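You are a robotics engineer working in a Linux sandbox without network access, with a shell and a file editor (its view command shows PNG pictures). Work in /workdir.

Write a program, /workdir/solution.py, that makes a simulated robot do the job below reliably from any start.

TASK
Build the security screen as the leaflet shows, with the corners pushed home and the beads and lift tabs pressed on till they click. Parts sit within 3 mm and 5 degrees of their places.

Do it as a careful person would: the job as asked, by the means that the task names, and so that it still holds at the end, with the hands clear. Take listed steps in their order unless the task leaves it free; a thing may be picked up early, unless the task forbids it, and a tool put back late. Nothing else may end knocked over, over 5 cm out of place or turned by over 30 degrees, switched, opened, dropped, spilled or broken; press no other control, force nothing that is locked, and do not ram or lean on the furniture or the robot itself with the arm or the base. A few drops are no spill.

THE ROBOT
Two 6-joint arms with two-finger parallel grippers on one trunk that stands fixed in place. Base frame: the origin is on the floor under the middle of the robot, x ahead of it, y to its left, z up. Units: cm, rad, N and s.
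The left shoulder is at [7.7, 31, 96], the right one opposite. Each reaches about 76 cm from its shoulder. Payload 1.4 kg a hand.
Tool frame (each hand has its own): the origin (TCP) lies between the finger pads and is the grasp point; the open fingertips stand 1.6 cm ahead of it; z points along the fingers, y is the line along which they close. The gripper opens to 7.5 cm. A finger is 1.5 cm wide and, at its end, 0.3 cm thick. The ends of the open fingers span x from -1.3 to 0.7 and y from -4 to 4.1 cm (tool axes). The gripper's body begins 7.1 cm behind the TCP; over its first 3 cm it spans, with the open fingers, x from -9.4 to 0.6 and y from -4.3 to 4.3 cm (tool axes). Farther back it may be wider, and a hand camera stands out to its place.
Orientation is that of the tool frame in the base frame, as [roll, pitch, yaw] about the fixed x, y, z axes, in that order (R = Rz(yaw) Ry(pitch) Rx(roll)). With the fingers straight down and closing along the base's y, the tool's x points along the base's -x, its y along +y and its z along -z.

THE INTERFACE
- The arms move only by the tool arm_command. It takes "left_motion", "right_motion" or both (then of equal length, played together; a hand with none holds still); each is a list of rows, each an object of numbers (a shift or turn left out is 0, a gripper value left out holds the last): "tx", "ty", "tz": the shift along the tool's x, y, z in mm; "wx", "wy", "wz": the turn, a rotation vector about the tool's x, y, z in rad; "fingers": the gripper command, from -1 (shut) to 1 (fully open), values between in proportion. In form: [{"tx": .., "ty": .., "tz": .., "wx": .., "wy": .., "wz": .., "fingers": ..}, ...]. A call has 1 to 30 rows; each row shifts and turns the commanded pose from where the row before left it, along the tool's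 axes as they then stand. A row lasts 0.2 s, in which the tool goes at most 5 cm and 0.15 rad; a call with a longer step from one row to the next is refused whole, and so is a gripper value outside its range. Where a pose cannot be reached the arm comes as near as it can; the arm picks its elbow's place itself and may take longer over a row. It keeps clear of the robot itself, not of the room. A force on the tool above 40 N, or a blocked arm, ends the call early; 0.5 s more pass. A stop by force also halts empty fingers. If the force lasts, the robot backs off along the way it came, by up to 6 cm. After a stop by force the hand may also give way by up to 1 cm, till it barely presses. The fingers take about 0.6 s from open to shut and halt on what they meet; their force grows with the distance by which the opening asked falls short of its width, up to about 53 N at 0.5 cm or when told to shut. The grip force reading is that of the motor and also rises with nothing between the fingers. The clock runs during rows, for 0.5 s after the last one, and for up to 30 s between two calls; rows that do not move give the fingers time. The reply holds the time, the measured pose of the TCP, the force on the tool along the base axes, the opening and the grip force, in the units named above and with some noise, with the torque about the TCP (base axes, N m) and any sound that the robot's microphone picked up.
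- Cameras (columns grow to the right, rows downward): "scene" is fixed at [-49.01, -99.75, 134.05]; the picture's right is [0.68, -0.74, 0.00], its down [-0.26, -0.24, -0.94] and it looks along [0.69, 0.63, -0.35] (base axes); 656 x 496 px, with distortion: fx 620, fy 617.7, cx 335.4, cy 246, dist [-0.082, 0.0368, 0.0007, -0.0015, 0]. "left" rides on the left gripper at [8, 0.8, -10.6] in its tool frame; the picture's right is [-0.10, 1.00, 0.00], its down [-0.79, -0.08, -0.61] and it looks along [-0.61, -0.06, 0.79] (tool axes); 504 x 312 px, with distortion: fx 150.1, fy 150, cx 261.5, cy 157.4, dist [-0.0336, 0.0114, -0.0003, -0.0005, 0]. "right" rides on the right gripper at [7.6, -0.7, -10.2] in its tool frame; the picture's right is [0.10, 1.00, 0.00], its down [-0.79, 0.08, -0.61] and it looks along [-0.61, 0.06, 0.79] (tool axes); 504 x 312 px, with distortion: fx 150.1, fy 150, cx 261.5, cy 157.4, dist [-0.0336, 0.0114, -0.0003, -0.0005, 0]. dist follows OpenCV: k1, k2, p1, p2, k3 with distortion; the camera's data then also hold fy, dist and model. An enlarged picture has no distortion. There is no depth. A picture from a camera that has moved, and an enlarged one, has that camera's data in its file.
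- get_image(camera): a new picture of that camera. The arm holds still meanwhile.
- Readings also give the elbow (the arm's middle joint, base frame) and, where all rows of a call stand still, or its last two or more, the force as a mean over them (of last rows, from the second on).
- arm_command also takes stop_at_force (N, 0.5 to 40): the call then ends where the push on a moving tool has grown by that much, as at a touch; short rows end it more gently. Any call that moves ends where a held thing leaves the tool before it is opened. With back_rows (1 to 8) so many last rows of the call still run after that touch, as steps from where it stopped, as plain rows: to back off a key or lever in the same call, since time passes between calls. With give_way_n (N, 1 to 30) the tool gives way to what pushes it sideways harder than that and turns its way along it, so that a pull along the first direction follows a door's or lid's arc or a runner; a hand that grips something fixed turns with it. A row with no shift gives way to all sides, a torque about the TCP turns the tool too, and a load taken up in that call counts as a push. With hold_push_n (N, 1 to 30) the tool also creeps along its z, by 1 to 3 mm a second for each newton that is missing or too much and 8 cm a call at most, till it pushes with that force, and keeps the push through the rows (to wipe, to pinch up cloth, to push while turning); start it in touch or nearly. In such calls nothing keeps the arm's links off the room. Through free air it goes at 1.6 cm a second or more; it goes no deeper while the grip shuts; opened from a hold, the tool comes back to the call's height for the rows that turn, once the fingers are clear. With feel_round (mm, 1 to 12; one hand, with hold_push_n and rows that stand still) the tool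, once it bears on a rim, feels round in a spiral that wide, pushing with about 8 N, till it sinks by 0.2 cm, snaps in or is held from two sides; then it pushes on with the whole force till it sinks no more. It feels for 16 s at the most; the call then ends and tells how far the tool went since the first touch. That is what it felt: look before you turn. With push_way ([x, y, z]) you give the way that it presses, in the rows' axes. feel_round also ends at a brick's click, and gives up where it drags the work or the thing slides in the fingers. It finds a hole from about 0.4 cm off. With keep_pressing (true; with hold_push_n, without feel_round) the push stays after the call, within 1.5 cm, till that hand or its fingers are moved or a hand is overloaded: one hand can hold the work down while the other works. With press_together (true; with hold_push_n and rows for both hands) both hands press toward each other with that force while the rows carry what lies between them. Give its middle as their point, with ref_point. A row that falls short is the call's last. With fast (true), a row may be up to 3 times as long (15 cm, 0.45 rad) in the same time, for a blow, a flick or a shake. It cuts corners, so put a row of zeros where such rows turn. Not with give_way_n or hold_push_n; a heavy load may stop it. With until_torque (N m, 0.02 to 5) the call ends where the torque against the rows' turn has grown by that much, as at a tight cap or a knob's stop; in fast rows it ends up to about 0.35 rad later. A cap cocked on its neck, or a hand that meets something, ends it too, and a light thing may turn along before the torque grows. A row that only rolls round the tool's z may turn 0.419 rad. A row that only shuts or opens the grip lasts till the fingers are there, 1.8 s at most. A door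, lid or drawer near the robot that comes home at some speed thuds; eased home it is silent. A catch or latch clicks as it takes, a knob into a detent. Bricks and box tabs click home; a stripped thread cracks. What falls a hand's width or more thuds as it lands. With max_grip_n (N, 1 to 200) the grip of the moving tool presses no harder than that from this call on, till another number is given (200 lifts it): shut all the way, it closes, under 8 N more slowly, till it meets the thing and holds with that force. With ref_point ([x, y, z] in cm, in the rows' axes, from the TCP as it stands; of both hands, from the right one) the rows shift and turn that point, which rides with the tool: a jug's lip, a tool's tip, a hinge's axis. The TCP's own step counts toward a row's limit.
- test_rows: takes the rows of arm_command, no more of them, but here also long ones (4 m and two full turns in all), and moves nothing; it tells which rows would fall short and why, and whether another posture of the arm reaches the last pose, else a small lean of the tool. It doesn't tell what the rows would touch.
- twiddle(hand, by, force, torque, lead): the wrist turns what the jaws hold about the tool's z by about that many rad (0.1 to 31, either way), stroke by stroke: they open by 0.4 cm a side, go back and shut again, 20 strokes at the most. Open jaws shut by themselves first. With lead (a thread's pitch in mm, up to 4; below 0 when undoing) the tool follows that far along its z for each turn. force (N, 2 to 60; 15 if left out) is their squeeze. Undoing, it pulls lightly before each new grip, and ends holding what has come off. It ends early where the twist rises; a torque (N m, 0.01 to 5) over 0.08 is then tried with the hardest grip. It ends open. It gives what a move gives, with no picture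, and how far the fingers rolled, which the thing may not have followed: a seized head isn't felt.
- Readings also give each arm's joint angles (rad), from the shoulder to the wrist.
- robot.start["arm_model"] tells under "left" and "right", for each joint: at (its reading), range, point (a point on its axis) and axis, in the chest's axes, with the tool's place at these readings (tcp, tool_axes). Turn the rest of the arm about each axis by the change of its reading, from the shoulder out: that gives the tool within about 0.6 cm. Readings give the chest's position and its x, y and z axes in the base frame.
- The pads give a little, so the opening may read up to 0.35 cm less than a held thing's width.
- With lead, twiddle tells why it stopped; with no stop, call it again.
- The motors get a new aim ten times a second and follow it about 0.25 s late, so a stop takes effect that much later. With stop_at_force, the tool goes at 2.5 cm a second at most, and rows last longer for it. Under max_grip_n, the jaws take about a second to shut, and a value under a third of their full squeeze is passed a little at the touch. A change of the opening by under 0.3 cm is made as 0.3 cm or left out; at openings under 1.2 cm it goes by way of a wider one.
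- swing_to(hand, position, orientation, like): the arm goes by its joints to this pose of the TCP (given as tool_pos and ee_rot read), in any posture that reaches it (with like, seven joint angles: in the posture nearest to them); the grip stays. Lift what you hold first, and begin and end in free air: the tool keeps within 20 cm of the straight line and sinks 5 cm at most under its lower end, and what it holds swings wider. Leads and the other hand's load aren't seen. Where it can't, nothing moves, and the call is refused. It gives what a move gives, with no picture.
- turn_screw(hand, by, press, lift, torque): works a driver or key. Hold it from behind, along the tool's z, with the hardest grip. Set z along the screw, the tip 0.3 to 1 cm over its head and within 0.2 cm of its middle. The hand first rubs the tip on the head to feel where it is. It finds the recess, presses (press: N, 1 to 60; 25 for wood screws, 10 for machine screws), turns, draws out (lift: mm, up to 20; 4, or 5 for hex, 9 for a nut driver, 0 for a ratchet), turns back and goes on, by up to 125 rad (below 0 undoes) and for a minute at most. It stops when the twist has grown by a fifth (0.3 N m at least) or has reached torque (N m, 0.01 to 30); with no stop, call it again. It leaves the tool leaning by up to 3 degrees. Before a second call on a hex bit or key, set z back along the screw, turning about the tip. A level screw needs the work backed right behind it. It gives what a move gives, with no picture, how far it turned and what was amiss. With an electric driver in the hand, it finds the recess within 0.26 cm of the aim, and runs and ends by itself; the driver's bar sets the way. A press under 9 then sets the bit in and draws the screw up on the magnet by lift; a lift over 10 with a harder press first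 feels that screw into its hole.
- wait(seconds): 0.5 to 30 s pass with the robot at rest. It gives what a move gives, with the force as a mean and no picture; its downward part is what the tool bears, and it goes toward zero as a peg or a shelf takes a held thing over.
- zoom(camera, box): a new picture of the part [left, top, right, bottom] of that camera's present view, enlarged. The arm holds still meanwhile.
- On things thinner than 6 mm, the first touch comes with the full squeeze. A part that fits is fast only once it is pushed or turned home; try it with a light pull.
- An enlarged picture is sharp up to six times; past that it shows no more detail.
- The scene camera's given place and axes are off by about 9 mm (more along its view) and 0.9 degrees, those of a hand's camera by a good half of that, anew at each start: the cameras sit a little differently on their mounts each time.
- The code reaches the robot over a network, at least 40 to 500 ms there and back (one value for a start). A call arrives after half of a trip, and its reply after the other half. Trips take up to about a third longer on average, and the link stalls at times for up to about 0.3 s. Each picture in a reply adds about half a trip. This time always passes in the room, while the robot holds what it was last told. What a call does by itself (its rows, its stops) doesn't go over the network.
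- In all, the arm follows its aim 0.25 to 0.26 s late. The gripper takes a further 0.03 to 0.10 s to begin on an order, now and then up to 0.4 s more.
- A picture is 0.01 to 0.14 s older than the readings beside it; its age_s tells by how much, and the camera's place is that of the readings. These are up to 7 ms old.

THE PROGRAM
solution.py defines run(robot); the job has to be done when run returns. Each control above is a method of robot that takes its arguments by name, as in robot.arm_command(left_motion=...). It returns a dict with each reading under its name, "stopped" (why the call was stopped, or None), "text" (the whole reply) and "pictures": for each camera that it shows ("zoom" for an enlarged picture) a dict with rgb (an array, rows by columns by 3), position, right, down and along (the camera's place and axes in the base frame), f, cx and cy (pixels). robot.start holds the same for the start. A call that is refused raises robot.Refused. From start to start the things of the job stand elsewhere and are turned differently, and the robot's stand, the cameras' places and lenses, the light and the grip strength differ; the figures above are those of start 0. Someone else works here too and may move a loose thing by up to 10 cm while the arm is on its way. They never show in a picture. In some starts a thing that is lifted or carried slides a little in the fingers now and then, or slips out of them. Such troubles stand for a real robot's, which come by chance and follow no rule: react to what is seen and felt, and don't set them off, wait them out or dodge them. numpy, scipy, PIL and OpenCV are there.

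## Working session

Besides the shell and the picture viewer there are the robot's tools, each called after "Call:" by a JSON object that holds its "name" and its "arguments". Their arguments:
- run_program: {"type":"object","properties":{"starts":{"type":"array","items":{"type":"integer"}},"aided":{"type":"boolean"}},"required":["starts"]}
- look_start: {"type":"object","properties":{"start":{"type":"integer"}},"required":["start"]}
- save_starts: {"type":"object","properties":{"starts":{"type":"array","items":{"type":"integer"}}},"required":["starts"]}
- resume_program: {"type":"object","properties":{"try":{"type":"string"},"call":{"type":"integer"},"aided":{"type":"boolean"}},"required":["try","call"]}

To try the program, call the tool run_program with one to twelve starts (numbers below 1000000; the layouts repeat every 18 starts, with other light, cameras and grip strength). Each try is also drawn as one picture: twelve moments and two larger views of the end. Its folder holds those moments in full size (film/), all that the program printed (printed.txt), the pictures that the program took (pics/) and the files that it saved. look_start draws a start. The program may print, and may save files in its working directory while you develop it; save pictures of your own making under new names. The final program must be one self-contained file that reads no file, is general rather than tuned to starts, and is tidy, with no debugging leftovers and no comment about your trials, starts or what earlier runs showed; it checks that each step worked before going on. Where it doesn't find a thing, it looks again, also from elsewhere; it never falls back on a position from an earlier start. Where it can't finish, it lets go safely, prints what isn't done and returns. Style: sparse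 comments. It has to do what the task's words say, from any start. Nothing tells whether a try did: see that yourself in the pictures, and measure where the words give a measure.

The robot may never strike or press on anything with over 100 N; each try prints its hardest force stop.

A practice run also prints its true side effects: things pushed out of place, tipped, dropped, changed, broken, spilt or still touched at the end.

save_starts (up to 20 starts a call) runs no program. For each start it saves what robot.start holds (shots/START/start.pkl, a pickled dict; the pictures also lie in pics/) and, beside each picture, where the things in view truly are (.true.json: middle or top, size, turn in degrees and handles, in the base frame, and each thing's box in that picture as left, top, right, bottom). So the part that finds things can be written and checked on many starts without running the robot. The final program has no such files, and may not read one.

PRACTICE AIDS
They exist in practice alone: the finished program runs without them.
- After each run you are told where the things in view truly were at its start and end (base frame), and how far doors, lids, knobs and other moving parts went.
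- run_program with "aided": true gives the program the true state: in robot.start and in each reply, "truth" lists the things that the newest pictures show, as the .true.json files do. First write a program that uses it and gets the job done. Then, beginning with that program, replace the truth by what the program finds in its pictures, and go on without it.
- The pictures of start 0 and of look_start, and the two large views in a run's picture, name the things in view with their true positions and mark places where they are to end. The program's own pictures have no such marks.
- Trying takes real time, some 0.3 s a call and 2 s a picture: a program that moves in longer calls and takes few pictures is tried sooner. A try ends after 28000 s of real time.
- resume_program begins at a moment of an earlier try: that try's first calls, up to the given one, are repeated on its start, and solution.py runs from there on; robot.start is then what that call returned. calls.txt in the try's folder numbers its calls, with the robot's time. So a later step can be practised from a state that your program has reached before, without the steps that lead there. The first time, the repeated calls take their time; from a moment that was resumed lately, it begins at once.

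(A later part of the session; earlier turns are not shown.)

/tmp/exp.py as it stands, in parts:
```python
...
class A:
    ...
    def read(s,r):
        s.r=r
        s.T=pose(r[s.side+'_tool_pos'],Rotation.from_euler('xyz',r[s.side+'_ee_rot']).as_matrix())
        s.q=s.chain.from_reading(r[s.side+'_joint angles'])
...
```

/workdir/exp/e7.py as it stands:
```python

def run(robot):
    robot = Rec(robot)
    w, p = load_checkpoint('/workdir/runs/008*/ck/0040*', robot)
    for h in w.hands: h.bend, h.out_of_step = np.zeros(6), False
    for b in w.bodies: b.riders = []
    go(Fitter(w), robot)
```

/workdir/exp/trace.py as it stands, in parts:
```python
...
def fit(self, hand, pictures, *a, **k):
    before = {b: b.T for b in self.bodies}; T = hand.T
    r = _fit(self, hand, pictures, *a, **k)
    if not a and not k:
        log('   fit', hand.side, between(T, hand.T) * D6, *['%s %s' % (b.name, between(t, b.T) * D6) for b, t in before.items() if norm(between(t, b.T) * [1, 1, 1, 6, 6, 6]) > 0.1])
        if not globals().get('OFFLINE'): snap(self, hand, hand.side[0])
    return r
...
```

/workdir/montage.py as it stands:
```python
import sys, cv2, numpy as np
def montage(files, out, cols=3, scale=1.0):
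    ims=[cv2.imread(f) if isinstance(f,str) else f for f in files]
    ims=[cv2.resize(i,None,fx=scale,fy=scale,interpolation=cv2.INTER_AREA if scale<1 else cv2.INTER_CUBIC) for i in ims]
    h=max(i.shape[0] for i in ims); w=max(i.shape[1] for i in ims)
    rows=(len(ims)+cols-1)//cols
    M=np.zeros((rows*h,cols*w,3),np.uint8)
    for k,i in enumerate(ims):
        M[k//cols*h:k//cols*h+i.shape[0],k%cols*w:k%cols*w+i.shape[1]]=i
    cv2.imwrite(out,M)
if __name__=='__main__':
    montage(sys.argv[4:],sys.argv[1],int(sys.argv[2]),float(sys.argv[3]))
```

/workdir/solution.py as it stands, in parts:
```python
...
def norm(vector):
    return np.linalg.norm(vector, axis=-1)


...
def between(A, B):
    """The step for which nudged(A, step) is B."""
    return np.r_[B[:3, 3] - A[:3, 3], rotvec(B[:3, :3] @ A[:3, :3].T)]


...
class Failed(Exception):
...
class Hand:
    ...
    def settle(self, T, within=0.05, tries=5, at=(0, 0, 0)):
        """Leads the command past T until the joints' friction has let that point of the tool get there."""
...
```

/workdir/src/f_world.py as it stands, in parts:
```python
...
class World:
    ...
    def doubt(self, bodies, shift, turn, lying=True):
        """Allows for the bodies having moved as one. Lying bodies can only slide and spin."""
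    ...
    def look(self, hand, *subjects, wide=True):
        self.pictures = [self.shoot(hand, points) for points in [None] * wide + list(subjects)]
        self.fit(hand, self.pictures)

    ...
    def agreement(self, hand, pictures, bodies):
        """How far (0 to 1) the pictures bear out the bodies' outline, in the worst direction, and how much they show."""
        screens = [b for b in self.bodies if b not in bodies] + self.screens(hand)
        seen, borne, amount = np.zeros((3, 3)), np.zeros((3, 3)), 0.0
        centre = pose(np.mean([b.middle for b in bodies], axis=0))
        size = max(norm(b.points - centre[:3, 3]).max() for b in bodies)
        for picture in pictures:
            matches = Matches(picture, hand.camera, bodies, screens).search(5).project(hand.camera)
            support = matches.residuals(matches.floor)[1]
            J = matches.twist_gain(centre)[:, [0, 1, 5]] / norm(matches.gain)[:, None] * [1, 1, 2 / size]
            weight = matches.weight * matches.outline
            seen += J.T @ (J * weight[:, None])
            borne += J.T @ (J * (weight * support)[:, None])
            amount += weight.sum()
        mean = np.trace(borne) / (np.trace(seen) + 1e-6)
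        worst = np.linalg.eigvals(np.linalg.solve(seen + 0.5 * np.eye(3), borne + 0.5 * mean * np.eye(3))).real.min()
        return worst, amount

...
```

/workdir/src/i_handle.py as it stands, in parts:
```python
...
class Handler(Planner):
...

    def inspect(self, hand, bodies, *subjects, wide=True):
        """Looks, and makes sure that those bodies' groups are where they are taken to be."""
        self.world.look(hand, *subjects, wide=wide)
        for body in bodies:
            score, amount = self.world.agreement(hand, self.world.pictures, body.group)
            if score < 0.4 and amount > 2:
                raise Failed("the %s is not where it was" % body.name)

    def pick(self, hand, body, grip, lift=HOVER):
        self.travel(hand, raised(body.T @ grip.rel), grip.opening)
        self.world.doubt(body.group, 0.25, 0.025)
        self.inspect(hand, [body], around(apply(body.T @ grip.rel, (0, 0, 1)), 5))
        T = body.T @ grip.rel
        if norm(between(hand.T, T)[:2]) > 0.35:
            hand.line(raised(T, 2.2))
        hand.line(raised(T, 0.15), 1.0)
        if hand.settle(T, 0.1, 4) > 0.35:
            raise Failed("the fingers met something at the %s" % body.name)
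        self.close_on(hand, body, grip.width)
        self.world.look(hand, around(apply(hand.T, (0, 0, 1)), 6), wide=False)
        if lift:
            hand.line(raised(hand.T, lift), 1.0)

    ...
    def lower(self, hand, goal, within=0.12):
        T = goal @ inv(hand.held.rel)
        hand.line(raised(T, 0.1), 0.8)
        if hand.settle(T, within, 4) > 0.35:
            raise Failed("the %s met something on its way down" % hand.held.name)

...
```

Call:
{"name": "resume_program", "arguments": {"try": "runs/008_start4", "call": 40, "aided": true}}

```text
start 4: the program ran to its end; ended at 333 s after 280 calls; force stops 0; side effects: none; picture: runs/017_start4/film.png
truly, at the start (base frame, cm): studded bottom rail middle [57.4, 5.3, 74.9], turned -80.0 degrees; plain top rail middle [42.3, 12.0, 74.7], turned 95.0 degrees; security mesh panel middle [45.6, -35.8, 82.9], turned -9.0 degrees; short screen rail middle [32.7, 13.4, 74.7], turned -120.0 degrees; short screen rail middle [65.2, 26.5, 74.7], turned -15.0 degrees; screen corner stake middle [28.3, 29.3, 74.7], turned -77.0 degrees; screen corner stake middle [63.7, 38.2, 74.7], turned -67.0 degrees; screen corner stake middle [40.3, 40.8, 74.7], turned -11.0 degrees; screen corner stake middle [48.5, 53.7, 74.7], turned 74.0 degrees; short clamping bead middle [57.0, -17.7, 74.6], turned -4.0 degrees; short clamping bead middle [33.7, -13.2, 74.6], turned 27.0 degrees; long clamping bead middle [42.9, -27.2, 74.6], turned -5.0 degrees; long clamping bead middle [26.6, -36.9, 74.6], turned 89.0 degrees; lift tab middle [30.5, -35.6, 74.8], turned 92.0 degrees; lift tab middle [45.1, -5.9, 74.8], turned -119.0 degrees; slotted mesh stand middle [45.6, -36.0, 75.6], turned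 -99.0 degrees
truly, at the end (base frame, cm): studded bottom rail middle [31.3, 31.0, 74.9], turned -90.0 degrees; plain top rail middle [42.3, 12.0, 74.7], turned 95.0 degrees; security mesh panel middle [45.6, -35.8, 82.9], turned -9.0 degrees; short screen rail middle [43.6, 43.9, 76.1], turned -178.0 degrees; short screen rail middle [42.7, 43.5, 74.7], turned -179.0 degrees; screen corner stake middle [30.2, 57.7, 74.7], turned 35.0 degrees; screen corner stake middle [63.7, 38.2, 74.7], turned -67.0 degrees; screen corner stake middle [32.3, 42.3, 74.7], turned -90.0 degrees; screen corner stake middle [32.5, 19.7, 74.7], turned 0.0 degrees; short clamping bead middle [57.0, -17.7, 74.6], turned -4.0 degrees; short clamping bead middle [33.7, -13.2, 74.6], turned 27.0 degrees; long clamping bead middle [42.9, -27.2, 74.6], turned -5.0 degrees; long clamping bead middle [26.6, -36.9, 74.6], turned 89.0 degrees; lift tab middle [30.5, -35.6, 74.8], turned 92.0 degrees; lift tab middle [45.1, -5.9, 74.8], turned -119.0 degrees; slotted mesh stand middle [45.6, -36.0, 75.6], turned -99.0 degrees
FAILED 1 the corner is not where it was
FAILED 2 the corner met something on its way down
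FAILED 3 the short rail is not where it was
FAILED 3 the short rail met something on its way down
FAILED 3 the short rail can't be gripped where it lies
```

```bash
cd /workdir && sed -n '/STEP 2/,$p' runs/017_start4/log.txt | cut -c1-230 | head -120
```

```text
[156 165] === STEP 2 fit_corner ['bottom right corner', 'bottom rail'] cpu 6
[156 165] pick left <corner [48.6 53.5]> grip(w5.4 c-0.5 at [1.7 0.1 1.9] tilt 7)
[159 169]    fit left [ 0.04  0.05  0.1  -0.19 -0.03  0.04]
[159 169]    agree corner 0.88 35
[162 173]    settle [-0.02  0.02 -0.04 -0.02  0.12  0.01] push [ 0.56  0.12 -1.04]
[165 175]    fit left [-0.    0.   -0.03  0.08  0.03 -0.01] corner [ 0.1  -0.1  -0.03  0.08  0.03 -0.68]
[169 181]    fit left [-0.02  0.13 -0.12  0.44  0.11  0.08] corner [-0.02  0.35 -0.29 -0.36  0.22 -0.59]
[169 181]    agree corner 0.78 25
[169 181]    agree studded rail 0.90 14
[171 184]    settle [ 0.05  0.13  0.41  0.1  -0.02  0.03] push [ 0.82 -0.   -5.39]
[171 184] FAILED the corner met something on its way down
[175 187]   reply: None ['taken']
[175 187] === STEP 2 fit_corner ['bottom right corner', 'bottom rail'] cpu 6
[175 187] pick left <corner [32.4 16.8]> grip(w5.4 c-0.5 at [1.7 0.  1.8] tilt 0)
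[178 188]    fit left [ 0.05 -0.03 -0.01  0.03 -0.13 -0.1 ] corner [ 0.07 -0.26  0.    0.   -0.    2.25]
[178 188]    agree corner 0.85 31
[181 192]    settle [0.04 0.07 0.02 0.01 0.   0.32] push [ 0.1  -0.13 -0.55]
[184 195]    fit left [-0.01  0.03 -0.   -0.09  0.04 -0.01]
[188 197]    fit left [-0.05  0.02 -0.02  0.07  0.08  0.12]
[188 197]    agree corner 0.88 26
[188 197]    agree studded rail 0.91 13
[190 200]    settle [ 0.06  0.05  0.03  0.03 -0.22  0.11] push [ 0.08 -0.08 -1.33]
[193 204] slide_on bottom right corner bottom rail [-1.  0.  0.] [[bottom right corner,bottom rail]]
[195 204]    fit left [ 0.06  0.03  0.06  0.02 -0.03  0.03]
[195 204]    agree corner 0.85 23
[196 205]    slide plays [ 2.9   0.12 -0.11] moved 0.02 wig 0 stride 0.45 err [ 0.05 -0.21  0.06 -0.09 -0.16 -0.18] push [ 0.07 -0.11 -1.21]
[197 205]    fit left [-0.03 -0.02 -0.02  0.01  0.02 -0.03]
[197 205]    agree corner 0.85 14
[198 206]    slide plays [2.76 0.05 0.21] moved 0.22 wig 0 stride 0.31 err [ 0.05 -0.16  0.05 -0.13 -0.27 -0.22] push [-0.06  0.02 -1.25]
[199 206]    fit left [-0.02 -0.01 -0.01  0.01  0.01 -0.02]
[199 206]    agree corner 0.82 14
[200 208]    slide plays [2.65 0.04 0.33] moved 0.14 wig 0 stride 0.30 err [-0.01  0.07  0.01 -0.3   0.14  0.18] push [ 0.09  0.14 -1.16]
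[201 208]    fit left [ 0.04  0.    0.03  0.   -0.04 -0.  ]
[201 208]    agree corner 0.83 13
[202 209]    slide plays [ 2.31  0.04 -0.18] moved 0.37 wig 0 stride 0.30 err [ 0.12 -0.15  0.07 -0.12 -0.2   0.18] push [ 0.16  0.28 -1.96]
[203 209]    fit left [-0.04 -0.   -0.02  0.01  0.02 -0.01]
[203 209]    agree corner 0.87 10
[204 210]    slide plays [2.15 0.03 0.03] moved 0.15 wig 0 stride 0.30 err [-0.02 -0.1   0.03 -0.11 -0.18 -0.03] push [ 0.13  0.38 -1.99]
[205 210]    fit left [-0.01 -0.05  0.    0.01 -0.02 -0.05]
[205 210]    agree corner 0.87 10
[206 212]    slide plays [ 1.93 -0.01  0.09] moved 0.14 wig 0 stride 0.30 err [-0.03 -0.07  0.04 -0.1  -0.21 -0.09] push [ 0.03  0.46 -2.07]
[207 212]    fit left [-0.   -0.04  0.    0.   -0.03 -0.03]
[207 212]    agree corner 0.88 10
[208 213]    slide plays [ 1.73 -0.01 -0.  ] moved 0.19 wig 0 stride 0.30 err [ 0.09  0.04  0.03 -0.04 -0.07  0.12] push [-0.02  0.4  -2.01]
[209 213]    fit left [-0.01 -0.02  0.   -0.   -0.02 -0.02]
[209 213]    agree corner 0.88 9
[210 214]    slide plays [1.39 0.01 0.05] moved 0.32 wig 0 stride 0.60 err [ 0.01 -0.14  0.04 -0.04 -0.11 -0.17] push [ 0.09  0.52 -2.71]
[211 214]    fit left [ 0.    0.    0.   -0.01 -0.   -0.01]
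[211 214]    agree corner 0.79 8
[212 216]    slide plays [0.91 0.01 0.14] moved 0.46 wig 0 stride 0.60 err [ 0.09 -0.07  0.03 -0.04 -0.08 -0.25] push [ 0.01  0.43 -2.6 ]
[213 216]    fit left [-0.01 -0.01  0.01 -0.01  0.   -0.  ]
[213 216]    agree corner 0.86 9
[214 217]    slide plays [ 0.4  -0.01  0.41] moved 0.51 wig 0 stride 0.48 err [ 0.04 -0.07  0.03  0.01 -0.1  -0.13] push [-0.03  0.52 -2.73]
[215 217]    fit left [-0.   -0.01  0.01 -0.01 -0.01 -0.01]
[215 217]    agree corner 0.88 13
[219 220]    fit left [ 0.1   0.09 -0.01  0.03 -0.1   0.15]
[219 220]    agree corner 0.89 24
[219 220]    joint ('bottom left corner', 'bottom rail') [0.01 0.   0.24]
[219 220]    joint ('bottom right corner', 'bottom rail') [ 0.02 -0.02  0.36]
[219 220]    truth studded bottom rail [31.3, 31.0, 74.9] -90.0 0 | mine [31.32 30.95 74.95] -89.4 0.0
[219 220]    truth screen corner stake [32.3, 42.3, 74.7] -90.0 0 | mine [32.31 42.26 74.7 ] -89.7 0.0
[219 220]    truth screen corner stake [32.5, 19.7, 74.7] 0.0 0 | mine [32.51 19.63 74.7 ] 0.2 0.0
[219 220] === STEP 3 fit_side ['left rail'] cpu 8
[219 220] relay <short rail [65.  26.4]> [[left,[..56]]] ..
[219 220] pick left <short rail [65.  26.4]> grip(w2.0 c0.5 at [-0.6  0.   2.1] tilt 28)
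[222 224]    fit left [-0.13 -0.12  0.18 -0.32 -0.1  -0.05] short rail [ 0.12 -0.01  0.    0.    0.    0.15]
[222 224]    agree short rail 0.88 16
[227 230]    settle [ 0.02  0.01 -0.04  0.03  0.04  0.07] push [ 0.23 -0.39 -0.7 ]
[230 231]    fit left [ 0.01  0.01 -0.02  0.01  0.03 -0.  ]
[231 233] put left T([55.6 28.2 74. ] yaw 85)
[234 237]    fit left [ 0.03  0.29  0.    0.1  -0.18  0.1 ] short rail [ 0.07  0.39  0.01 -0.18 -0.19  0.04]
[234 237]    agree short rail 0.86 17
[238 242]    settle [ 0.1   0.04  0.06 -0.01 -0.23 -0.09] push [-0.12 -0.15 -0.18]
[242 244]    fit left [-0.01 -0.07 -0.03  0.04  0.02  0.01] short rail [-0.04  0.12  0.   -0.   -0.    0.12]
[242 244]    agree short rail 0.82 15
[242 244] pick left <short rail [55.  28.4]> grip(w2.0 c-0.5 at [2. 0. 2.] tilt -0)
[245 251]    fit left [-0.09 -0.13 -0.01 -0.01  0.33  0.08] short rail [-0.07 -0.1   0.   -0.    0.   -0.09]
[245 251]    agree short rail 0.90 18
[247 254]    settle [-0.02  0.06  0.06 -0.06  0.12 -0.02] push [ 0.14 -0.06 -0.8 ]
[250 256]    fit left [ 0.03  0.04 -0.01 -0.01 -0.02 -0.01]
[254 261]    fit left [ 0.06 -0.01  0.03 -0.12 -0.12  0.01]
[254 261]    agree short rail 0.89 14
[254 261]    agree studded rail 0.90 6
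[259 267]    settle [-0.    0.04  0.1   0.16 -0.02  0.04] push [ 0.53 -0.53 -2.04]
[262 270] slide_on left rail bottom rail [-0. -1. -0.] [[bottom left corner,left rail]]
[264 270]    fit left [-0.04  0.08  0.    0.05 -0.03  0.14]
[264 270]    agree short rail 0.90 14
[265 272]    slide plays [2.97 0.09 0.66] moved 0.04 wig 0 stride 0.52 err [ 0.42  0.17  0.09  0.12 -0.43  0.33] push [ 0.2  -0.53 -1.81]
[266 272]    fit left [ 0.   -0.01 -0.02  0.02 -0.03 -0.  ] studded rail [ 0.02  0.1   0.   -0.   -0.    0.08] corner [-0.01  0.11  0.    0.   -0.    0.05]
[266 272]    agree short rail 0.90 7
[267 273]    slide plays [2.89 0.06 0.46] moved 0.10 wig 0 stride 0.44 err [ 0.27 -0.03  0.05 -0.03 -0.48 -0.06] push [ 0.02 -0.43 -1.58]
[268 273]    fit left [ 0.   -0.   -0.01  0.02 -0.03 -0.  ]
[268 273]    agree short rail 0.89 7
[269 274]    slide plays [ 2.77 -0.01  0.1 ] moved 0.17 wig 0 stride 0.32 err [ 0.09 -0.07 -0.03 -0.14 -0.23 -0.02] push [-0.06 -0.36 -1.29]
[270 274]    fit left [ 0.    0.   -0.01  0.02 -0.02 -0.  ]
[270 274]    agree short rail 0.88 7
[271 276]    slide plays [ 2.61 -0.06  0.18] moved 0.23 wig 0 stride 0.30 err [ 0.24 -0.13  0.01  0.16 -0.12 -0.43] push [-0.07 -0.42 -1.49]
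[272 276]    fit left [-0.   -0.   -0.01  0.02 -0.02 -0.  ] corner [ 0.11  0.02  0.   -0.    0.   -0.25]
[272 276]    agree short rail 0.37 7
[272 276] FAILED the short rail is not where it was
[276 279]   reply: None ['taken']
[276 279] === STEP 3 fit_side ['left rail'] cpu 10
[276 279] relay <short rail [28.4  0.3]> [[left,[..28]]] ..
[276 279] pick right <short rail [28.4  0.3]> grip(w2.0 c0.6 at [ 2.4 -0.   2.1] tilt 28)
[279 285]    fit right [ 0.1  -0.25 -0.28 -0.66  0.13 -0.07] short rail [-0.07  0.1   0.   -0.   -0.   -0.26]
[279 285]    agree short rail 0.89 18
[282 289]    settle [ 0.04  0.07  0.   -0.   -0.24 -0.12] push [-0.22  0.82 -1.66]
[285 290]    fit right [ 0.06  0.02  0.02  0.02 -0.03 -0.08] short rail [ 0.12  0.01  0.03  0.02 -0.03  0.34]
[286 292] put right T([57.8  2.5 74. ] yaw -177)
[289 296]    fit right [-0.14 -0.01 -0.15 -0.41  0.38  0.21] short rail [-0.15 -0.04 -0.15 -0.62  1.03 -0.39]
[289 296]    agree short rail 0.79 15
[294 302]    settle [ 0.16  0.04  0.15  0.27 -0.1  -0.18] push [ 0.42 -0.18 -1.04]
[298 305]    fit right [ 0.   -0.03  0.07  0.06 -0.12 -0.02]
[298 305]    agree short rail 0.88 17
[298 305] pick left <short rail [57.9  2. ]> grip(w2.0 c1.5 at [ 2.6 -0.   2.3] tilt 28)
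[302 314]    fit left [-0.01 -0.04 -0.08  0.23  0.08 -0.25] short rail [ 0.16 -0.03  0.    0.    0.    0.38]
[302 314]    agree short rail 0.89 22
[307 320]    settle [ 0.01  0.02 -0.15  0.07  0.08  0.05] push [-0.16  0.08 -0.04]
[310 321]    fit left [ 0.   -0.    0.02 -0.05  0.02  0.03] short rail [-0.09  0.02  0.01 -0.05  0.02 -0.22]
[314 327]    fit left [-0.01 -0.    0.06 -0.45 -0.06  0.18] short rail [-0.06 -0.01  0.01 -0.68  1.02  0.42] short rail [ 0.08 -0.12  0.    0.    0.   -0.01]
```

```bash
cd /workdir && ls runs/017_start4/ov | tail -25 && python montage.py v/a.png 2 0.8 runs/017_start4/ov/0270_* runs/017_start4/ov/0272_* runs/017_start4/ov/0165_* runs/017_start4/ov/0169_l_1*
```

```text
0242_l_0.jpg
0242_l_1.jpg
0245_l_0.jpg
0245_l_1.jpg
0250_l_0.jpg
0254_l_0.jpg
0254_l_1.jpg
0264_l_0.jpg
0264_l_1.jpg
0266_l_0.jpg
0268_l_0.jpg
0270_l_0.jpg
0272_l_0.jpg
0279_r_0.jpg
0279_r_1.jpg
0285_r_0.jpg
0289_r_0.jpg
0289_r_1.jpg
0298_r_0.jpg
0298_r_1.jpg
0302_l_0.jpg
0302_l_1.jpg
0310_l_0.jpg
0314_l_0.jpg
0314_l_1.jpg
```

View /workdir/v/a.png

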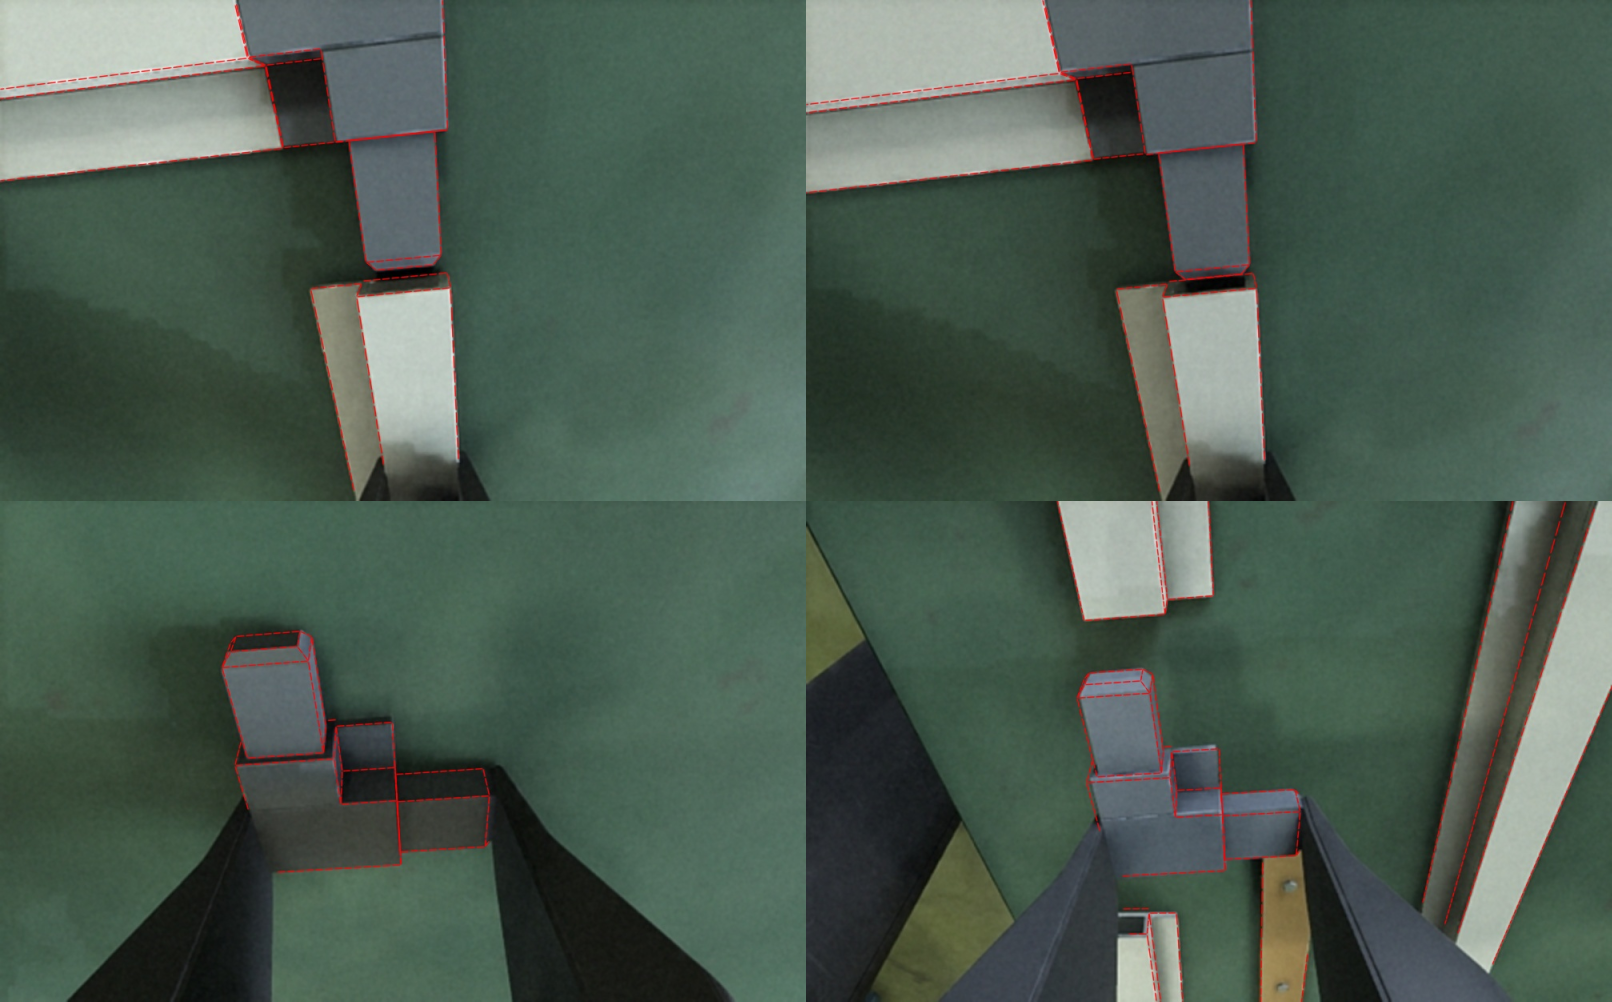

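```bash
cd /workdir && python - <<'E'
import re
p='src/f_world.py'; s=open(p).read()
s=s.replace("""            weight = matches.weight * matches.outline
            seen +=""","""            weight = matches.weight * (matches.outline | (support > 0.5))
            seen +=""")
open(p,'w').write(s)
p='src/i_handle.py'; s=open(p).read()
a=s.index("    def inspect("); b=s.index("    def pick(")
s=s[:a]+'''    def inspect(self, hand, bodies, *subjects, wide=True):
        """Looks, and makes sure that those bodies' groups are where they are taken to be."""
        world, known = self.world, [body.rel for body in bodies]
        world.look(hand, *subjects, wide=wide)
        for body, before in zip(bodies, known):
            for spread in (0.3, 0.6, 0.3, 0):
                score, amount = world.agreement(hand, world.pictures, body.group)
                steady = norm(between(before, body.rel) * [1, 1, 1, 4, 4, 4]) < 0.2
                if amount < 2 or not spread or steady and score > 0.55:
                    break
                before = body.rel
                world.doubt(body.group, spread, spread / 6, lying=body.parent is None)
                world.fit(hand, world.pictures)
            if score < 0.4 and amount >= 2:
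                raise Failed("the %s is not where it was" % body.name)

'''+s[b:]
s=s.replace("""        if hand.settle(T, within, 4) > 0.35:
            raise Failed("the %s met something on its way down" % hand.held.name)""","""        if hand.settle(T, within, 4) > 0.6:
            raise Failed("the %s met something on its way down" % hand.held.name)""")
open(p,'w').write(s)
E
./build.sh harness.py exp/trace.py exp/steps.py exp/e7.py && python -c "import ast;ast.parse(open('solution.py').read())" && echo ok
```

```text
ok
```

Call:
{"name": "resume_program", "arguments": {"try": "runs/008_start4", "call": 40, "aided": true}}

```text
start 4: the program ran to its end; ended at 637 s after 644 calls; force stops 0; side effects: none; picture: runs/018_start4/film.png
truly, at the start (base frame, cm): studded bottom rail middle [57.4, 5.3, 74.9], turned -80.0 degrees; plain top rail middle [42.3, 12.0, 74.7], turned 95.0 degrees; security mesh panel middle [45.6, -35.8, 82.9], turned -9.0 degrees; short screen rail middle [32.7, 13.4, 74.7], turned -120.0 degrees; short screen rail middle [65.2, 26.5, 74.7], turned -15.0 degrees; screen corner stake middle [28.3, 29.3, 74.7], turned -77.0 degrees; screen corner stake middle [63.7, 38.2, 74.7], turned -67.0 degrees; screen corner stake middle [40.3, 40.8, 74.7], turned -11.0 degrees; screen corner stake middle [48.5, 53.7, 74.7], turned 74.0 degrees; short clamping bead middle [57.0, -17.7, 74.6], turned -4.0 degrees; short clamping bead middle [33.7, -13.2, 74.6], turned 27.0 degrees; long clamping bead middle [42.9, -27.2, 74.6], turned -5.0 degrees; long clamping bead middle [26.6, -36.9, 74.6], turned 89.0 degrees; lift tab middle [30.5, -35.6, 74.8], turned 92.0 degrees; lift tab middle [45.1, -5.9, 74.8],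 turned -119.0 degrees; slotted mesh stand middle [45.6, -36.0, 75.6], turned -99.0 degrees
truly, at the end (base frame, cm): studded bottom rail middle [28.3, 31.2, 74.9], turned -86.0 degrees; plain top rail middle [46.7, 32.3, 74.7], turned 91.0 degrees; security mesh panel middle [45.6, -35.8, 82.9], turned -9.0 degrees; short screen rail middle [38.0, 18.9, 74.7], turned 1.0 degrees; short screen rail middle [36.3, 44.4, 74.7], turned -175.0 degrees; screen corner stake middle [45.8, 20.0, 74.7], turned 90.0 degrees; screen corner stake middle [45.4, 43.9, 74.7], turned -179.0 degrees; screen corner stake middle [28.7, 42.6, 74.7], turned -85.0 degrees; screen corner stake middle [30.1, 19.8, 74.7], turned 2.0 degrees; short clamping bead middle [57.0, -17.7, 74.6], turned -4.0 degrees; short clamping bead middle [33.7, -13.2, 74.6], turned 27.0 degrees; long clamping bead middle [42.9, -27.2, 74.6], turned -5.0 degrees; long clamping bead middle [26.6, -36.9, 74.6], turned 89.0 degrees; lift tab middle [30.5, -35.6, 74.8], turned 92.0 degrees; lift tab middle [45.1, -5.9, 74.8], turned -119.0 degrees
FAILED 1 the corner is not where it was
FAILED 7 the corner met something on its way down
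FAILED 8 the top rail does not slide home
FAILED 8 the studded rail is not where it was
FAILED 8 the studded rail is not where it was
```

```bash
cd /workdir && sed -n '/STEP 7/,/FAILED/p' runs/018_start4/log.txt | cut -c1-200 | head -14;  sed -n '/STEP 8/,$p' runs/018_start4/log.txt | grep -v -E "fit |agree" | cut -c1-210 | head -60
```

```text
[414 413] === STEP 7 fit_corner ['top right corner', 'top rail'] cpu 22
[414 413] pick left <corner [30.2 57.6]> grip(w5.4 c0.0 at [0.1 1.7 1.9] tilt -7)
[417 418]    fit left [ 0.06  0.   -0.05 -0.17 -0.37  0.08]
[417 418]    agree corner 0.76 54
[422 424]    settle [ 0.04  0.09 -0.03  0.09  0.07 -0.15] push [ 0.32 -0.07 -1.08]
[425 426]    fit left [ 0.   -0.01  0.01  0.07  0.08 -0.02]
[429 432]    fit left [0.06 0.05 0.   0.39 0.21 0.1 ] top rail [ 0.2  -0.09  0.   -0.   -0.   -0.13] short rail [ 0.08 -0.08  0.    0.   -0.    0.1 ] corner [ 0.08 -0.1   0.   -0.   -0.    0.12]
[429 432]    agree corner 0.72 44
[429 432]    agree top rail 0.75 17
[429 432]    fit left [-0.    0.01 -0.01  0.04 -0.01  0.04]
[429 432]    agree top rail 0.75 17
[431 435]    settle [ 0.1   0.22  0.92  0.37 -0.27 -0.19] push [ 1.4  -3.17 -6.1 ]
[431 435] FAILED the corner met something on its way down
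[435 438] === STEP 7 fit_corner ['top right corner', 'top rail'] cpu 23
[489 484] === STEP 8 fit_top [] cpu 26
[489 484] vantage left ..
[495 489] pick left <short rail [39.4 18.5]> grip(w2.0 c0.0 at [ 4.4 -0.   2.1] tilt 7) 0
[502 498]    settle [-0.04  0.04 -0.06 -0.02  0.11 -0.03] push [ 0.05 -0.47 -1.18]
[509 504]    settle [-0.06 -0.07 -0.02 -0.12  0.   -0.27] push [-0.22  0.05 -0.49]
[513 507] vantage left ..
[519 510] pick left <short rail [39.4 18.3]> grip(w2.0 c0.0 at [ 4.4 -0.   2.1] tilt 7) 0
[527 519]    settle [ 0.01 -0.06 -0.03  0.04  0.05  0.04] push [ 0.04  0.   -1.12]
[534 524]    settle [-0.04 -0.03 -0.    0.05 -0.03 -0.21] push [-0.15 -0.08 -0.31]
[538 527] vantage left ..
[544 530] pick left <short rail [39.3 18.1]> grip(w2.0 c0.0 at [4.4 0.  2.1] tilt 7) 0
[551 539]    settle [ 0.02  0.01  0.    0.09  0.04 -0.01] push [ 0.21 -0.08 -1.27]
[558 545]    settle [-0.05 -0.02 -0.04  0.05  0.08  0.  ] push [ 0.09 -0.08 -0.33]
[562 547] vantage left ..
[568 550] pick left <short rail [39.3 18.1]> grip(w2.0 c0.0 at [4.4 0.  2.1] tilt 7) 0
[574 558]    settle [ 0.01  0.06  0.07  0.02 -0.14 -0.01] push [-0.08 -0.31 -1.34]
[581 564]    settle [-0.02 -0.11 -0.02  0.11 -0.02 -0.24] push [ 0.13 -0.44 -0.95]
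[585 567] push_in top rail
[585 567] pick left <top rail [51.5 29.1]> grip(w2.0 c0.0 at [0. 0. 2.] tilt 0) 0
[593 577]    settle [ 0.13 -0.01 -0.01 -0.06 -0.06 -0.03] push [-0.01  0.1  -0.64]
[596 579] vantage right ..
[597 585] slide_on top rail bottom rail [-0. -1.  0.] [[top right corner,right rail],[top left corner,left rail]]
[603 587]    slide plays [ 3.61 -0.37 -4.6   2.48 -0.53 -2.  ] moved 0.03 wig 0 stride 0.00 err [ 0.23 -0.24 -0.04  0.04 -0.42  0.34] push [-0.19  0.1  -0.34]
[607 590]    slide plays [ 3.43 -0.23 -3.4   3.09 -0.29 -0.37] moved -0.22 wig 0 stride 0.64 err [ 0.17 -0.14 -0.08  0.02 -0.29 -0.06] push [-0.25  0.07 -0.14]
[611 592]    slide plays [ 2.85 -0.14 -3.08  2.76 -0.1   0.19] moved 0.46 wig 0 stride 0.31 err [ 0.06 -0.04 -0.11  0.03 -0.04 -0.02] push [-0.32 -0.03  0.16]
[615 594]    slide plays [ 2.65 -0.09 -3.19  2.59  0.01  0.32] moved 0.22 wig 0 stride 0.30 err [ 0.03  0.01 -0.06  0.03 -0.12 -0.03] push [-0.46 -0.1   0.43]
[619 596]    slide plays [ 2.25 -0.07 -3.03  2.31  0.06  0.63] moved 0.30 wig 0 stride 0.30 err [ 0.07  0.   -0.1   0.04 -0.13 -0.24] push [-0.62 -0.12  0.47]
[623 598]    slide plays [ 2.05 -0.03 -3.21  2.12  0.11  0.75] moved 0.23 wig 0 stride 0.30 err [-0.02  0.07 -0.04  0.03  0.14 -0.18] push [-0.49 -0.29  0.53]
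[627 600]    slide plays [ 1.74  0.04 -3.41  1.8   0.14  0.86] moved 0.31 wig 0 stride 0.30 err [-0.02  0.04 -0.01  0.02  0.22 -0.21] push [-0.37 -0.32  0.58]
[631 602]    slide plays [ 1.34  0.04 -3.3   1.45  0.04  1.13] moved 0.35 wig 0 stride 0.60 err [ 0.28 -0.1  -0.05 -0.04 -0.46 -0.21] push [-0.7  -0.31  0.7 ]
[635 604]    slide plays [ 1.13  0.05 -3.46  1.16  0.03  1.07] moved 0.30 wig 0 stride 0.60 err [ 0.06  0.03 -0.06  0.07 -0.38 -0.04] push [-1.01 -0.43  1.29]
[639 606]    slide plays [ 1.03  0.06 -3.21  0.94  0.02  1.1 ] moved 0.43 wig 1 stride 0.60 err [ 0.   -0.15 -0.01  0.06 -0.17  0.02] push [-1.01 -0.4   1.26]
[643 608]    slide plays [ 0.94  0.03 -3.15  0.75 -0.    0.9 ] moved 0.47 wig -1 stride 0.60 err [-0.23  0.1  -0.05  0.07  0.12  0.26] push [-0.98 -0.49  1.2 ]
[647 611]    slide plays [ 0.39  0.05 -1.9   0.41  0.01  1.63] moved 0.73 wig 0 stride 0.48 err [ 0.03  0.01  0.    0.06  0.22 -0.3 ] push [-0.8  -0.46  1.09]
[651 613]    slide plays [ 0.01 -0.01 -1.09  0.26 -0.03  2.05] moved 0.43 wig 1 stride 0.21 err [ 0.06 -0.01 -0.03  0.09  0.22 -0.32] push [-0.65 -0.49  1.07]
[655 615]    slide plays [ 0.03 -0.02 -1.15  0.2  -0.03  1.66] moved 0.14 wig -1 stride 0.19 err [-0.06 -0.04  0.02 -0.    0.08 -0.4 ] push [-0.76 -0.52  1.22]
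[659 617]    slide plays [-0.02 -0.03 -0.96  0.13 -0.02  1.66] moved 0.24 wig 1 stride 0.15 err [ 0.11  0.02  0.03  0.05 -0.15 -0.36] push [-0.83 -0.49  1.05]
[663 619]    slide plays [ 0.03 -0.05 -0.81  0.13 -0.03  1.45] moved 0.06 wig 0 stride 0.16 err [-0.15  0.22  0.02  0.01  0.12  0.19] push [-0.77 -0.59  1.39]
[666 619] FAILED the top rail does not slide home
[670 623]   reply: None ['taken']
[670 623] REFOUND <short rail [37.7 44.5]> <short rail [36.3 44.4]>
[670 623] === STEP 8 fit_top [] cpu 39
[670 623] vantage left ..
[676 628] FAILED the studded rail is not where it was
[677 628]   reply: None ['taken']
[677 628] REFOUND <studded rail [24.1 25.5]> <studded rail [28.3 31.2]>
[677 628] REFOUND <top rail [41.1 40.7]> <top rail [46.7 32.3]>
[677 628] REFOUND <short rail [40.5 18.6]> <short rail [38.  18.9]>
[677 628] REFOUND <short rail [16.7 34.9]> <short rail [36.3 44.4]>
[677 628] REFOUND <corner [17.  33.4]> <corner [45.8 20. ]>
[677 628] REFOUND <corner [32.3 14.8]> <corner [45.4 43.9]>
[677 628] === STEP 8 fit_top [] cpu 41
[677 628] vantage left ..
[683 634] FAILED the studded rail is not where it was
[684 634]   reply: None ['taken']
[684 634] REFOUND <studded rail [24.3 30.2]> <studded rail [28.3 31.2]>
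[684 634] REFOUND <top rail [39.4 27.9]> <top rail [46.7 32.3]>
[684 634] REFOUND <short rail [30.6 13.9]> <short rail [38.  18.9]>
[684 634] REFOUND <short rail [30.7 39.2]> <short rail [36.3 44.4]>
[684 634] REFOUND <corner [42.7 18.1]> <corner [45.8 20. ]>
```

```bash
cd /workdir && sed -n '/STEP 5/,/STEP 8/p' runs/018_start4/log.txt | grep -E "STEP|joint|truth|slide pl|FAILED" | cut -c1-150 | tail -62 | grep -v "truth.*\[3[12]\.\|joint.*bottom rail"; python montage.py v/a.png 2 0.8 runs/018_start4/ov/0429_* runs/018_start4/ov/0495_l_0* runs/018_start4/ov/0568_l_0*
```

```text
[368 367]    truth short screen rail [39.1, 43.4, 74.7] -178.0 0 | mine [39.18 43.36 74.7 ] -179.1 0.0
[368 367]    truth short screen rail [39.4, 18.5, 74.7] 1.0 0 | mine [39.44 18.53 74.7 ] 0.7 0.0
[368 367]    truth plain top rail [51.3, 31.1, 74.7] 91.0 0 | mine [51.26 31.13 74.7 ] 90.5 0.0
[368 367] === STEP 6 fit_corner ['top left corner', 'top rail'] cpu 19
[389 394]    slide plays [2.85 0.05 1.04] moved 0.00 wig 0 stride 0.40 err [ 0.04  0.11  0.17 -0.72 -0.28  0.22] push [ 0.32  0.36 -2.05]
[391 396]    slide plays [2.32 0.05 0.15] moved 0.26 wig 0 stride 0.30 err [-0.1  -0.07  0.08 -0.13  0.23  0.11] push [ 0.46  0.41 -1.52]
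[393 397]    slide plays [ 2.2   0.04 -0.14] moved 0.37 wig 1 stride 0.30 err [-0.11  0.19  0.09  0.14  0.34  0.03] push [ 0.63  0.24 -1.62]
[395 398]    slide plays [ 2.15  0.02 -0.58] moved 0.11 wig 0 stride 0.30 err [-0.05  0.27  0.18  0.49 -0.08  0.36] push [ 0.51 -0.14 -1.69]
[397 399]    slide plays [ 2.21  0.03 -0.38] moved 0.03 wig 0 stride 0.30 err [ 0.09  0.03  0.12  0.29 -0.24  0.17] push [ 0.43 -0.37 -1.34]
[399 401]    slide plays [1.96 0.   0.26] moved 0.27 wig 0 stride 0.30 err [-0.03 -0.07 -0.03  0.22  0.03 -0.06] push [ 0.19 -0.42 -0.84]
[401 403]    slide plays [ 2.01 -0.33 -1.33] moved 0.38 wig 1 stride 0.30 err [-0.01 -0.24 -0.05  0.25 -0.3  -0.17] push [-0.31 -0.77 -0.35]
[403 404]    slide plays [ 1.23  0.03 -0.13] moved 0.50 wig 0 stride 0.60 err [ 0.09  0.35 -0.11  0.26 -0.03  0.08] push [ 0.07 -0.9  -0.46]
[405 406]    slide plays [1.19 0.2  1.99] moved 0.16 wig 1 stride 0.60 err [-0.05  0.32 -0.03  0.26  0.27 -0.13] push [ 0.48 -1.02 -0.66]
[407 408]    slide plays [ 1.06  0.12 -1.65] moved 0.27 wig 0 stride 0.60 err [ 0.01 -0.22 -0.16 -0.25  0.04  0.14] push [-0.01 -0.73 -0.08]
[409 409]    slide plays [ 0.17  0.09 -0.8 ] moved 0.82 wig 0 stride 0.25 err [-0.25 -0.09 -0.16 -0.45  0.34  0.21] push [ 0.08 -0.57  0.2 ]
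[414 413]    joint ('bottom left corner', 'left rail') [-0.    0.    0.66]
[414 413]    joint ('bottom right corner', 'right rail') [-0.    0.    0.04]
[414 413]    joint ('top left corner', 'top rail') [ 0.09  0.04 -1.35]
[414 413]    joint ('top left corner', 'left rail') [ 3.44 -0.7   0.62]
[414 413]    truth studded bottom rail [30.4, 30.8, 74.9] -89.0 0 | mine [30.3  30.89 74.95] -89.4 0.0
[414 413]    truth short screen rail [39.1, 43.4, 74.7] -178.0 0 | mine [39.05 43.53 74.7 ] -178.4 0.0
[414 413]    truth short screen rail [39.4, 18.5, 74.7] 1.0 0 | mine [39.32 18.56 74.7 ] 0.5 0.0
[414 413]    truth plain top rail [51.4, 29.1, 74.7] 89.0 0 | mine [51.37 30.63 74.7 ] 89.6 0.0
[414 413]    truth screen corner stake [50.4, 41.8, 74.7] -178.0 0 | mine [50.31 41.98 74.7 ] -179.1 0.0
[414 413] === STEP 7 fit_corner ['top right corner', 'top rail'] cpu 22
[431 435] FAILED the corner met something on its way down
[435 438] === STEP 7 fit_corner ['top right corner', 'top rail'] cpu 23
[460 465]    slide plays [ 3.02  0.36 -0.01] moved -0.05 wig 0 stride 0.57 err [ 0.39 -0.42  0.15 -0.57 -0.99  0.04] push [-0.2  -0.61 -2.73]
[462 466]    slide plays [2.98 0.4  0.06] moved 0.13 wig 0 stride 0.53 err [ 0.11 -0.29  0.15 -0.46 -0.39 -0.23] push [-0.67  0.15 -0.71]
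[464 467]    slide plays [2.75 0.09 0.21] moved 0.24 wig 0 stride 0.30 err [-0.01 -0.08  0.12 -0.41 -0.15 -0.21] push [-0.68  0.26 -0.81]
[466 469]    slide plays [2.54 0.03 0.06] moved 0.22 wig 0 stride 0.30 err [-0.11 -0.04  0.1   0.1   0.19 -0.04] push [-0.5   0.14 -0.92]
[468 470]    slide plays [ 2.3  -0.14  0.  ] moved 0.25 wig 0 stride 0.00 err [-0.15 -0.    0.16  0.09  0.38  0.02] push [-0.18 -0.07 -1.45]
[470 471]    slide plays [ 2.26 -0.16 -0.04] moved 0.00 wig 0 stride 0.00 err [-0.11  0.    0.14  0.08  0.37  0.04] push [-0.   -0.11 -1.47]
[472 472]    slide plays [ 2.29 -0.14  0.03] moved -0.00 wig 0 stride 0.00 err [-0.17  0.01  0.12  0.2   0.51 -0.1 ] push [ 0.16 -0.14 -1.45]
[474 474]    slide plays [ 2.29 -0.15  0.02] moved 0.01 wig 0 stride 0.30 err [ 0.04  0.01  0.16 -0.31  0.01 -0.11] push [ 0.22  0.01 -1.65]
[476 475]    slide plays [1.94 0.04 0.09] moved 0.32 wig 0 stride 0.30 err [ 0.09  0.    0.16 -0.2  -0.17  0.09] push [-0.03  0.19 -1.33]
[478 476]    slide plays [ 1.7  -0.01  0.21] moved 0.27 wig 0 stride 0.30 err [ 0.05 -0.14  0.09 -0.32 -0.2  -0.04] push [-0.15  0.54 -0.86]
[480 478]    slide plays [ 1.57 -0.01  0.08] moved 0.15 wig 0 stride 0.60 err [-0.09  0.14  0.09  0.18  0.2   0.37] push [-0.1   0.14 -1.22]
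[482 480]    slide plays [ 0.77 -0.   -0.67] moved 0.75 wig 0 stride 0.60 err [ 0.13 -0.12  0.09  0.09 -0.09  0.1 ] push [-0.09  0.13 -1.13]
[484 481]    slide plays [0.29 0.   0.13] moved 0.49 wig 0 stride 0.37 err [ 0.09 -0.06  0.09  0.09 -0.15 -0.17] push [-0.18  0.1  -1.05]
[489 484]    joint ('bottom left corner', 'left rail') [0.  0.  0.3]
[489 484]    joint ('bottom right corner', 'right rail') [-0.03  0.01  0.16]
[489 484]    joint ('top right corner', 'top rail') [ 0.05 -0.04  0.85]
[489 484]    joint ('top right corner', 'right rail') [ 3.16 -1.82  1.69]
[489 484]    joint ('top left corner', 'top rail') [ 1.56  0.   -0.41]
[489 484]    joint ('top left corner', 'left rail') [ 3.52 -0.54  1.01]
[489 484]    truth studded bottom rail [30.3, 30.8, 74.9] -89.0 0 | mine [30.5  30.85 74.95] -89.1 0.0
[489 484]    truth short screen rail [39.1, 43.4, 74.7] -178.0 0 | mine [39.2  43.51 74.7 ] -178.6 0.0
[489 484]    truth short screen rail [39.4, 18.6, 74.7] 1.0 0 | mine [39.54 18.58 74.7 ] 0.9 0.0
[489 484]    truth plain top rail [51.5, 29.2, 74.7] 90.0 0 | mine [51.65 29.24 74.7 ] 90.0 0.0
[489 484]    truth screen corner stake [50.4, 41.8, 74.7] -178.0 0 | mine [50.52 42.08 74.7 ] -179.6 0.0
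[489 484]    truth screen corner stake [50.3, 17.8, 74.7] 89.0 0 | mine [50.51 17.91 74.7 ] 89.2 0.0
[489 484] === STEP 8 fit_top [] cpu 26
```

```bash
cd /workdir && python montage.py v/a.png 3 0.55 runs/018_start4/ov/039[0468]_l_0* runs/018_start4/ov/040[0268]_l_0* runs/018_start4/ov/0414_l_1*; sed -n '/STEP 6/,/STEP 7/p' runs/018_start4/log.txt | grep -E "fit" | cut -c1-170
```

```text
[368 367] === STEP 6 fit_corner ['top left corner', 'top rail'] cpu 19
[371 372]    fit left [ 0.03  0.01  0.01 -0.04 -0.06  0.07] corner [ 0.13  0.09  0.    0.    0.   -0.05]
[376 377]    fit left [ 0.02  0.   -0.01 -0.    0.   -0.  ] corner [-0.12  0.05 -0.01 -0.    0.   -0.15]
[380 384]    fit left [ 0.07 -0.02 -0.01 -0.24 -0.13 -0.03] corner [ 0.08 -0.07 -0.03  0.16 -0.2  -0.29]
[388 392]    fit left [ 0.    0.    0.01 -0.08  0.01  0.01]
[388 392]    fit left [-0.   -0.   -0.   -0.05 -0.01 -0.  ] corner [ 0.   -0.15  0.03 -5.37 -0.69 -0.7 ]
[388 392]    fit left [-0.   -0.   -0.   -0.03 -0.01 -0.  ] corner [-0.02 -0.1  -0.08 -0.74  0.45 -0.16]
[390 394]    fit left [-0.02  0.02 -0.01  0.12  0.03 -0.03]
[390 394]    fit left [-0.    0.    0.01 -0.   -0.01 -0.  ] corner [-0.02 -0.15 -0.06 -4.45  0.53 -1.03]
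[390 394]    fit left [-0.  0.  0. -0. -0. -0.] corner [-0.05 -0.19 -0.2  -2.03  1.1   0.14]
[390 394]    fit left [-0.  0.  0. -0. -0. -0.] corner [-0.01 -0.3  -0.23 -1.57 -0.19  0.31]
[392 396]    fit left [-0.    0.    0.    0.1   0.04  0.  ]
[394 397]    fit left [-0.    0.    0.    0.    0.01 -0.01]
[396 398]    fit left [ 0.    0.   -0.01  0.02  0.    0.  ]
[398 399]    fit left [-0.  0.  0.  0. -0. -0.]
[398 399]    fit left [-0.    0.    0.    0.   -0.01 -0.  ] corner [-0.02  0.04  0.03  1.93  0.62 -0.6 ]
[400 401]    fit left [ 0.12 -0.04  0.03  0.   -0.02  0.01] short rail [-0.02  0.14  0.    0.    0.    0.61] corner [ 0.13 -0.02  0.05  0.09 -0.05  0.12]
[400 401]    fit left [ 0.    0.02  0.    0.   -0.    0.02] corner [ 0.05  0.51  0.42 10.19 -1.14  1.45]
[400 401]    fit left [ 0.    0.    0.01 -0.   -0.01  0.  ] corner [-0.04  0.11  0.11  2.66  1.23 -1.23]
[400 401]    fit left [-0.    0.    0.01  0.   -0.01  0.  ] corner [ 0.04  0.07  0.07  0.16 -1.61  1.39]
[402 403]    fit left [-0.    0.04 -0.07  0.08  0.08  0.06] corner [-0.03 -0.01 -0.1  -0.13  0.35 -0.43]
[404 404]    fit left [-0.02  0.06 -0.02  0.    0.03  0.04] top rail [-0.   -0.14  0.    0.    0.   -0.14] short rail [ 0.07 -0.07  0.   -0.   -0.   -0.35]
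[404 404]    fit left [-0.01  0.02  0.01 -0.01  0.01  0.01] corner [-0.07  0.05  0.03  0.24  1.54 -2.42]
[404 404]    fit left [-0.    0.01  0.01 -0.01  0.01  0.01]
[406 406]    fit left [-0.11  0.01 -0.06  0.05  0.04 -0.01] corner [-0.09  0.01 -0.06  0.06 -0.47  0.8 ]
[408 408]    fit left [-0.05  0.    0.03 -0.    0.02  0.05] short rail [-0.06  0.09  0.    0.   -0.    0.08]
[410 409]    fit left [-0.02 -0.01  0.03  0.01 -0.01  0.02] short rail [-0.1   0.04  0.    0.    0.    0.05]
[414 413]    fit left [-0.   -0.01  0.02 -0.17 -0.11 -0.03] corner [-0.05  0.15  0.   -0.   -0.    0.81]
[414 413] === STEP 7 fit_corner ['top right corner', 'top rail'] cpu 22
```

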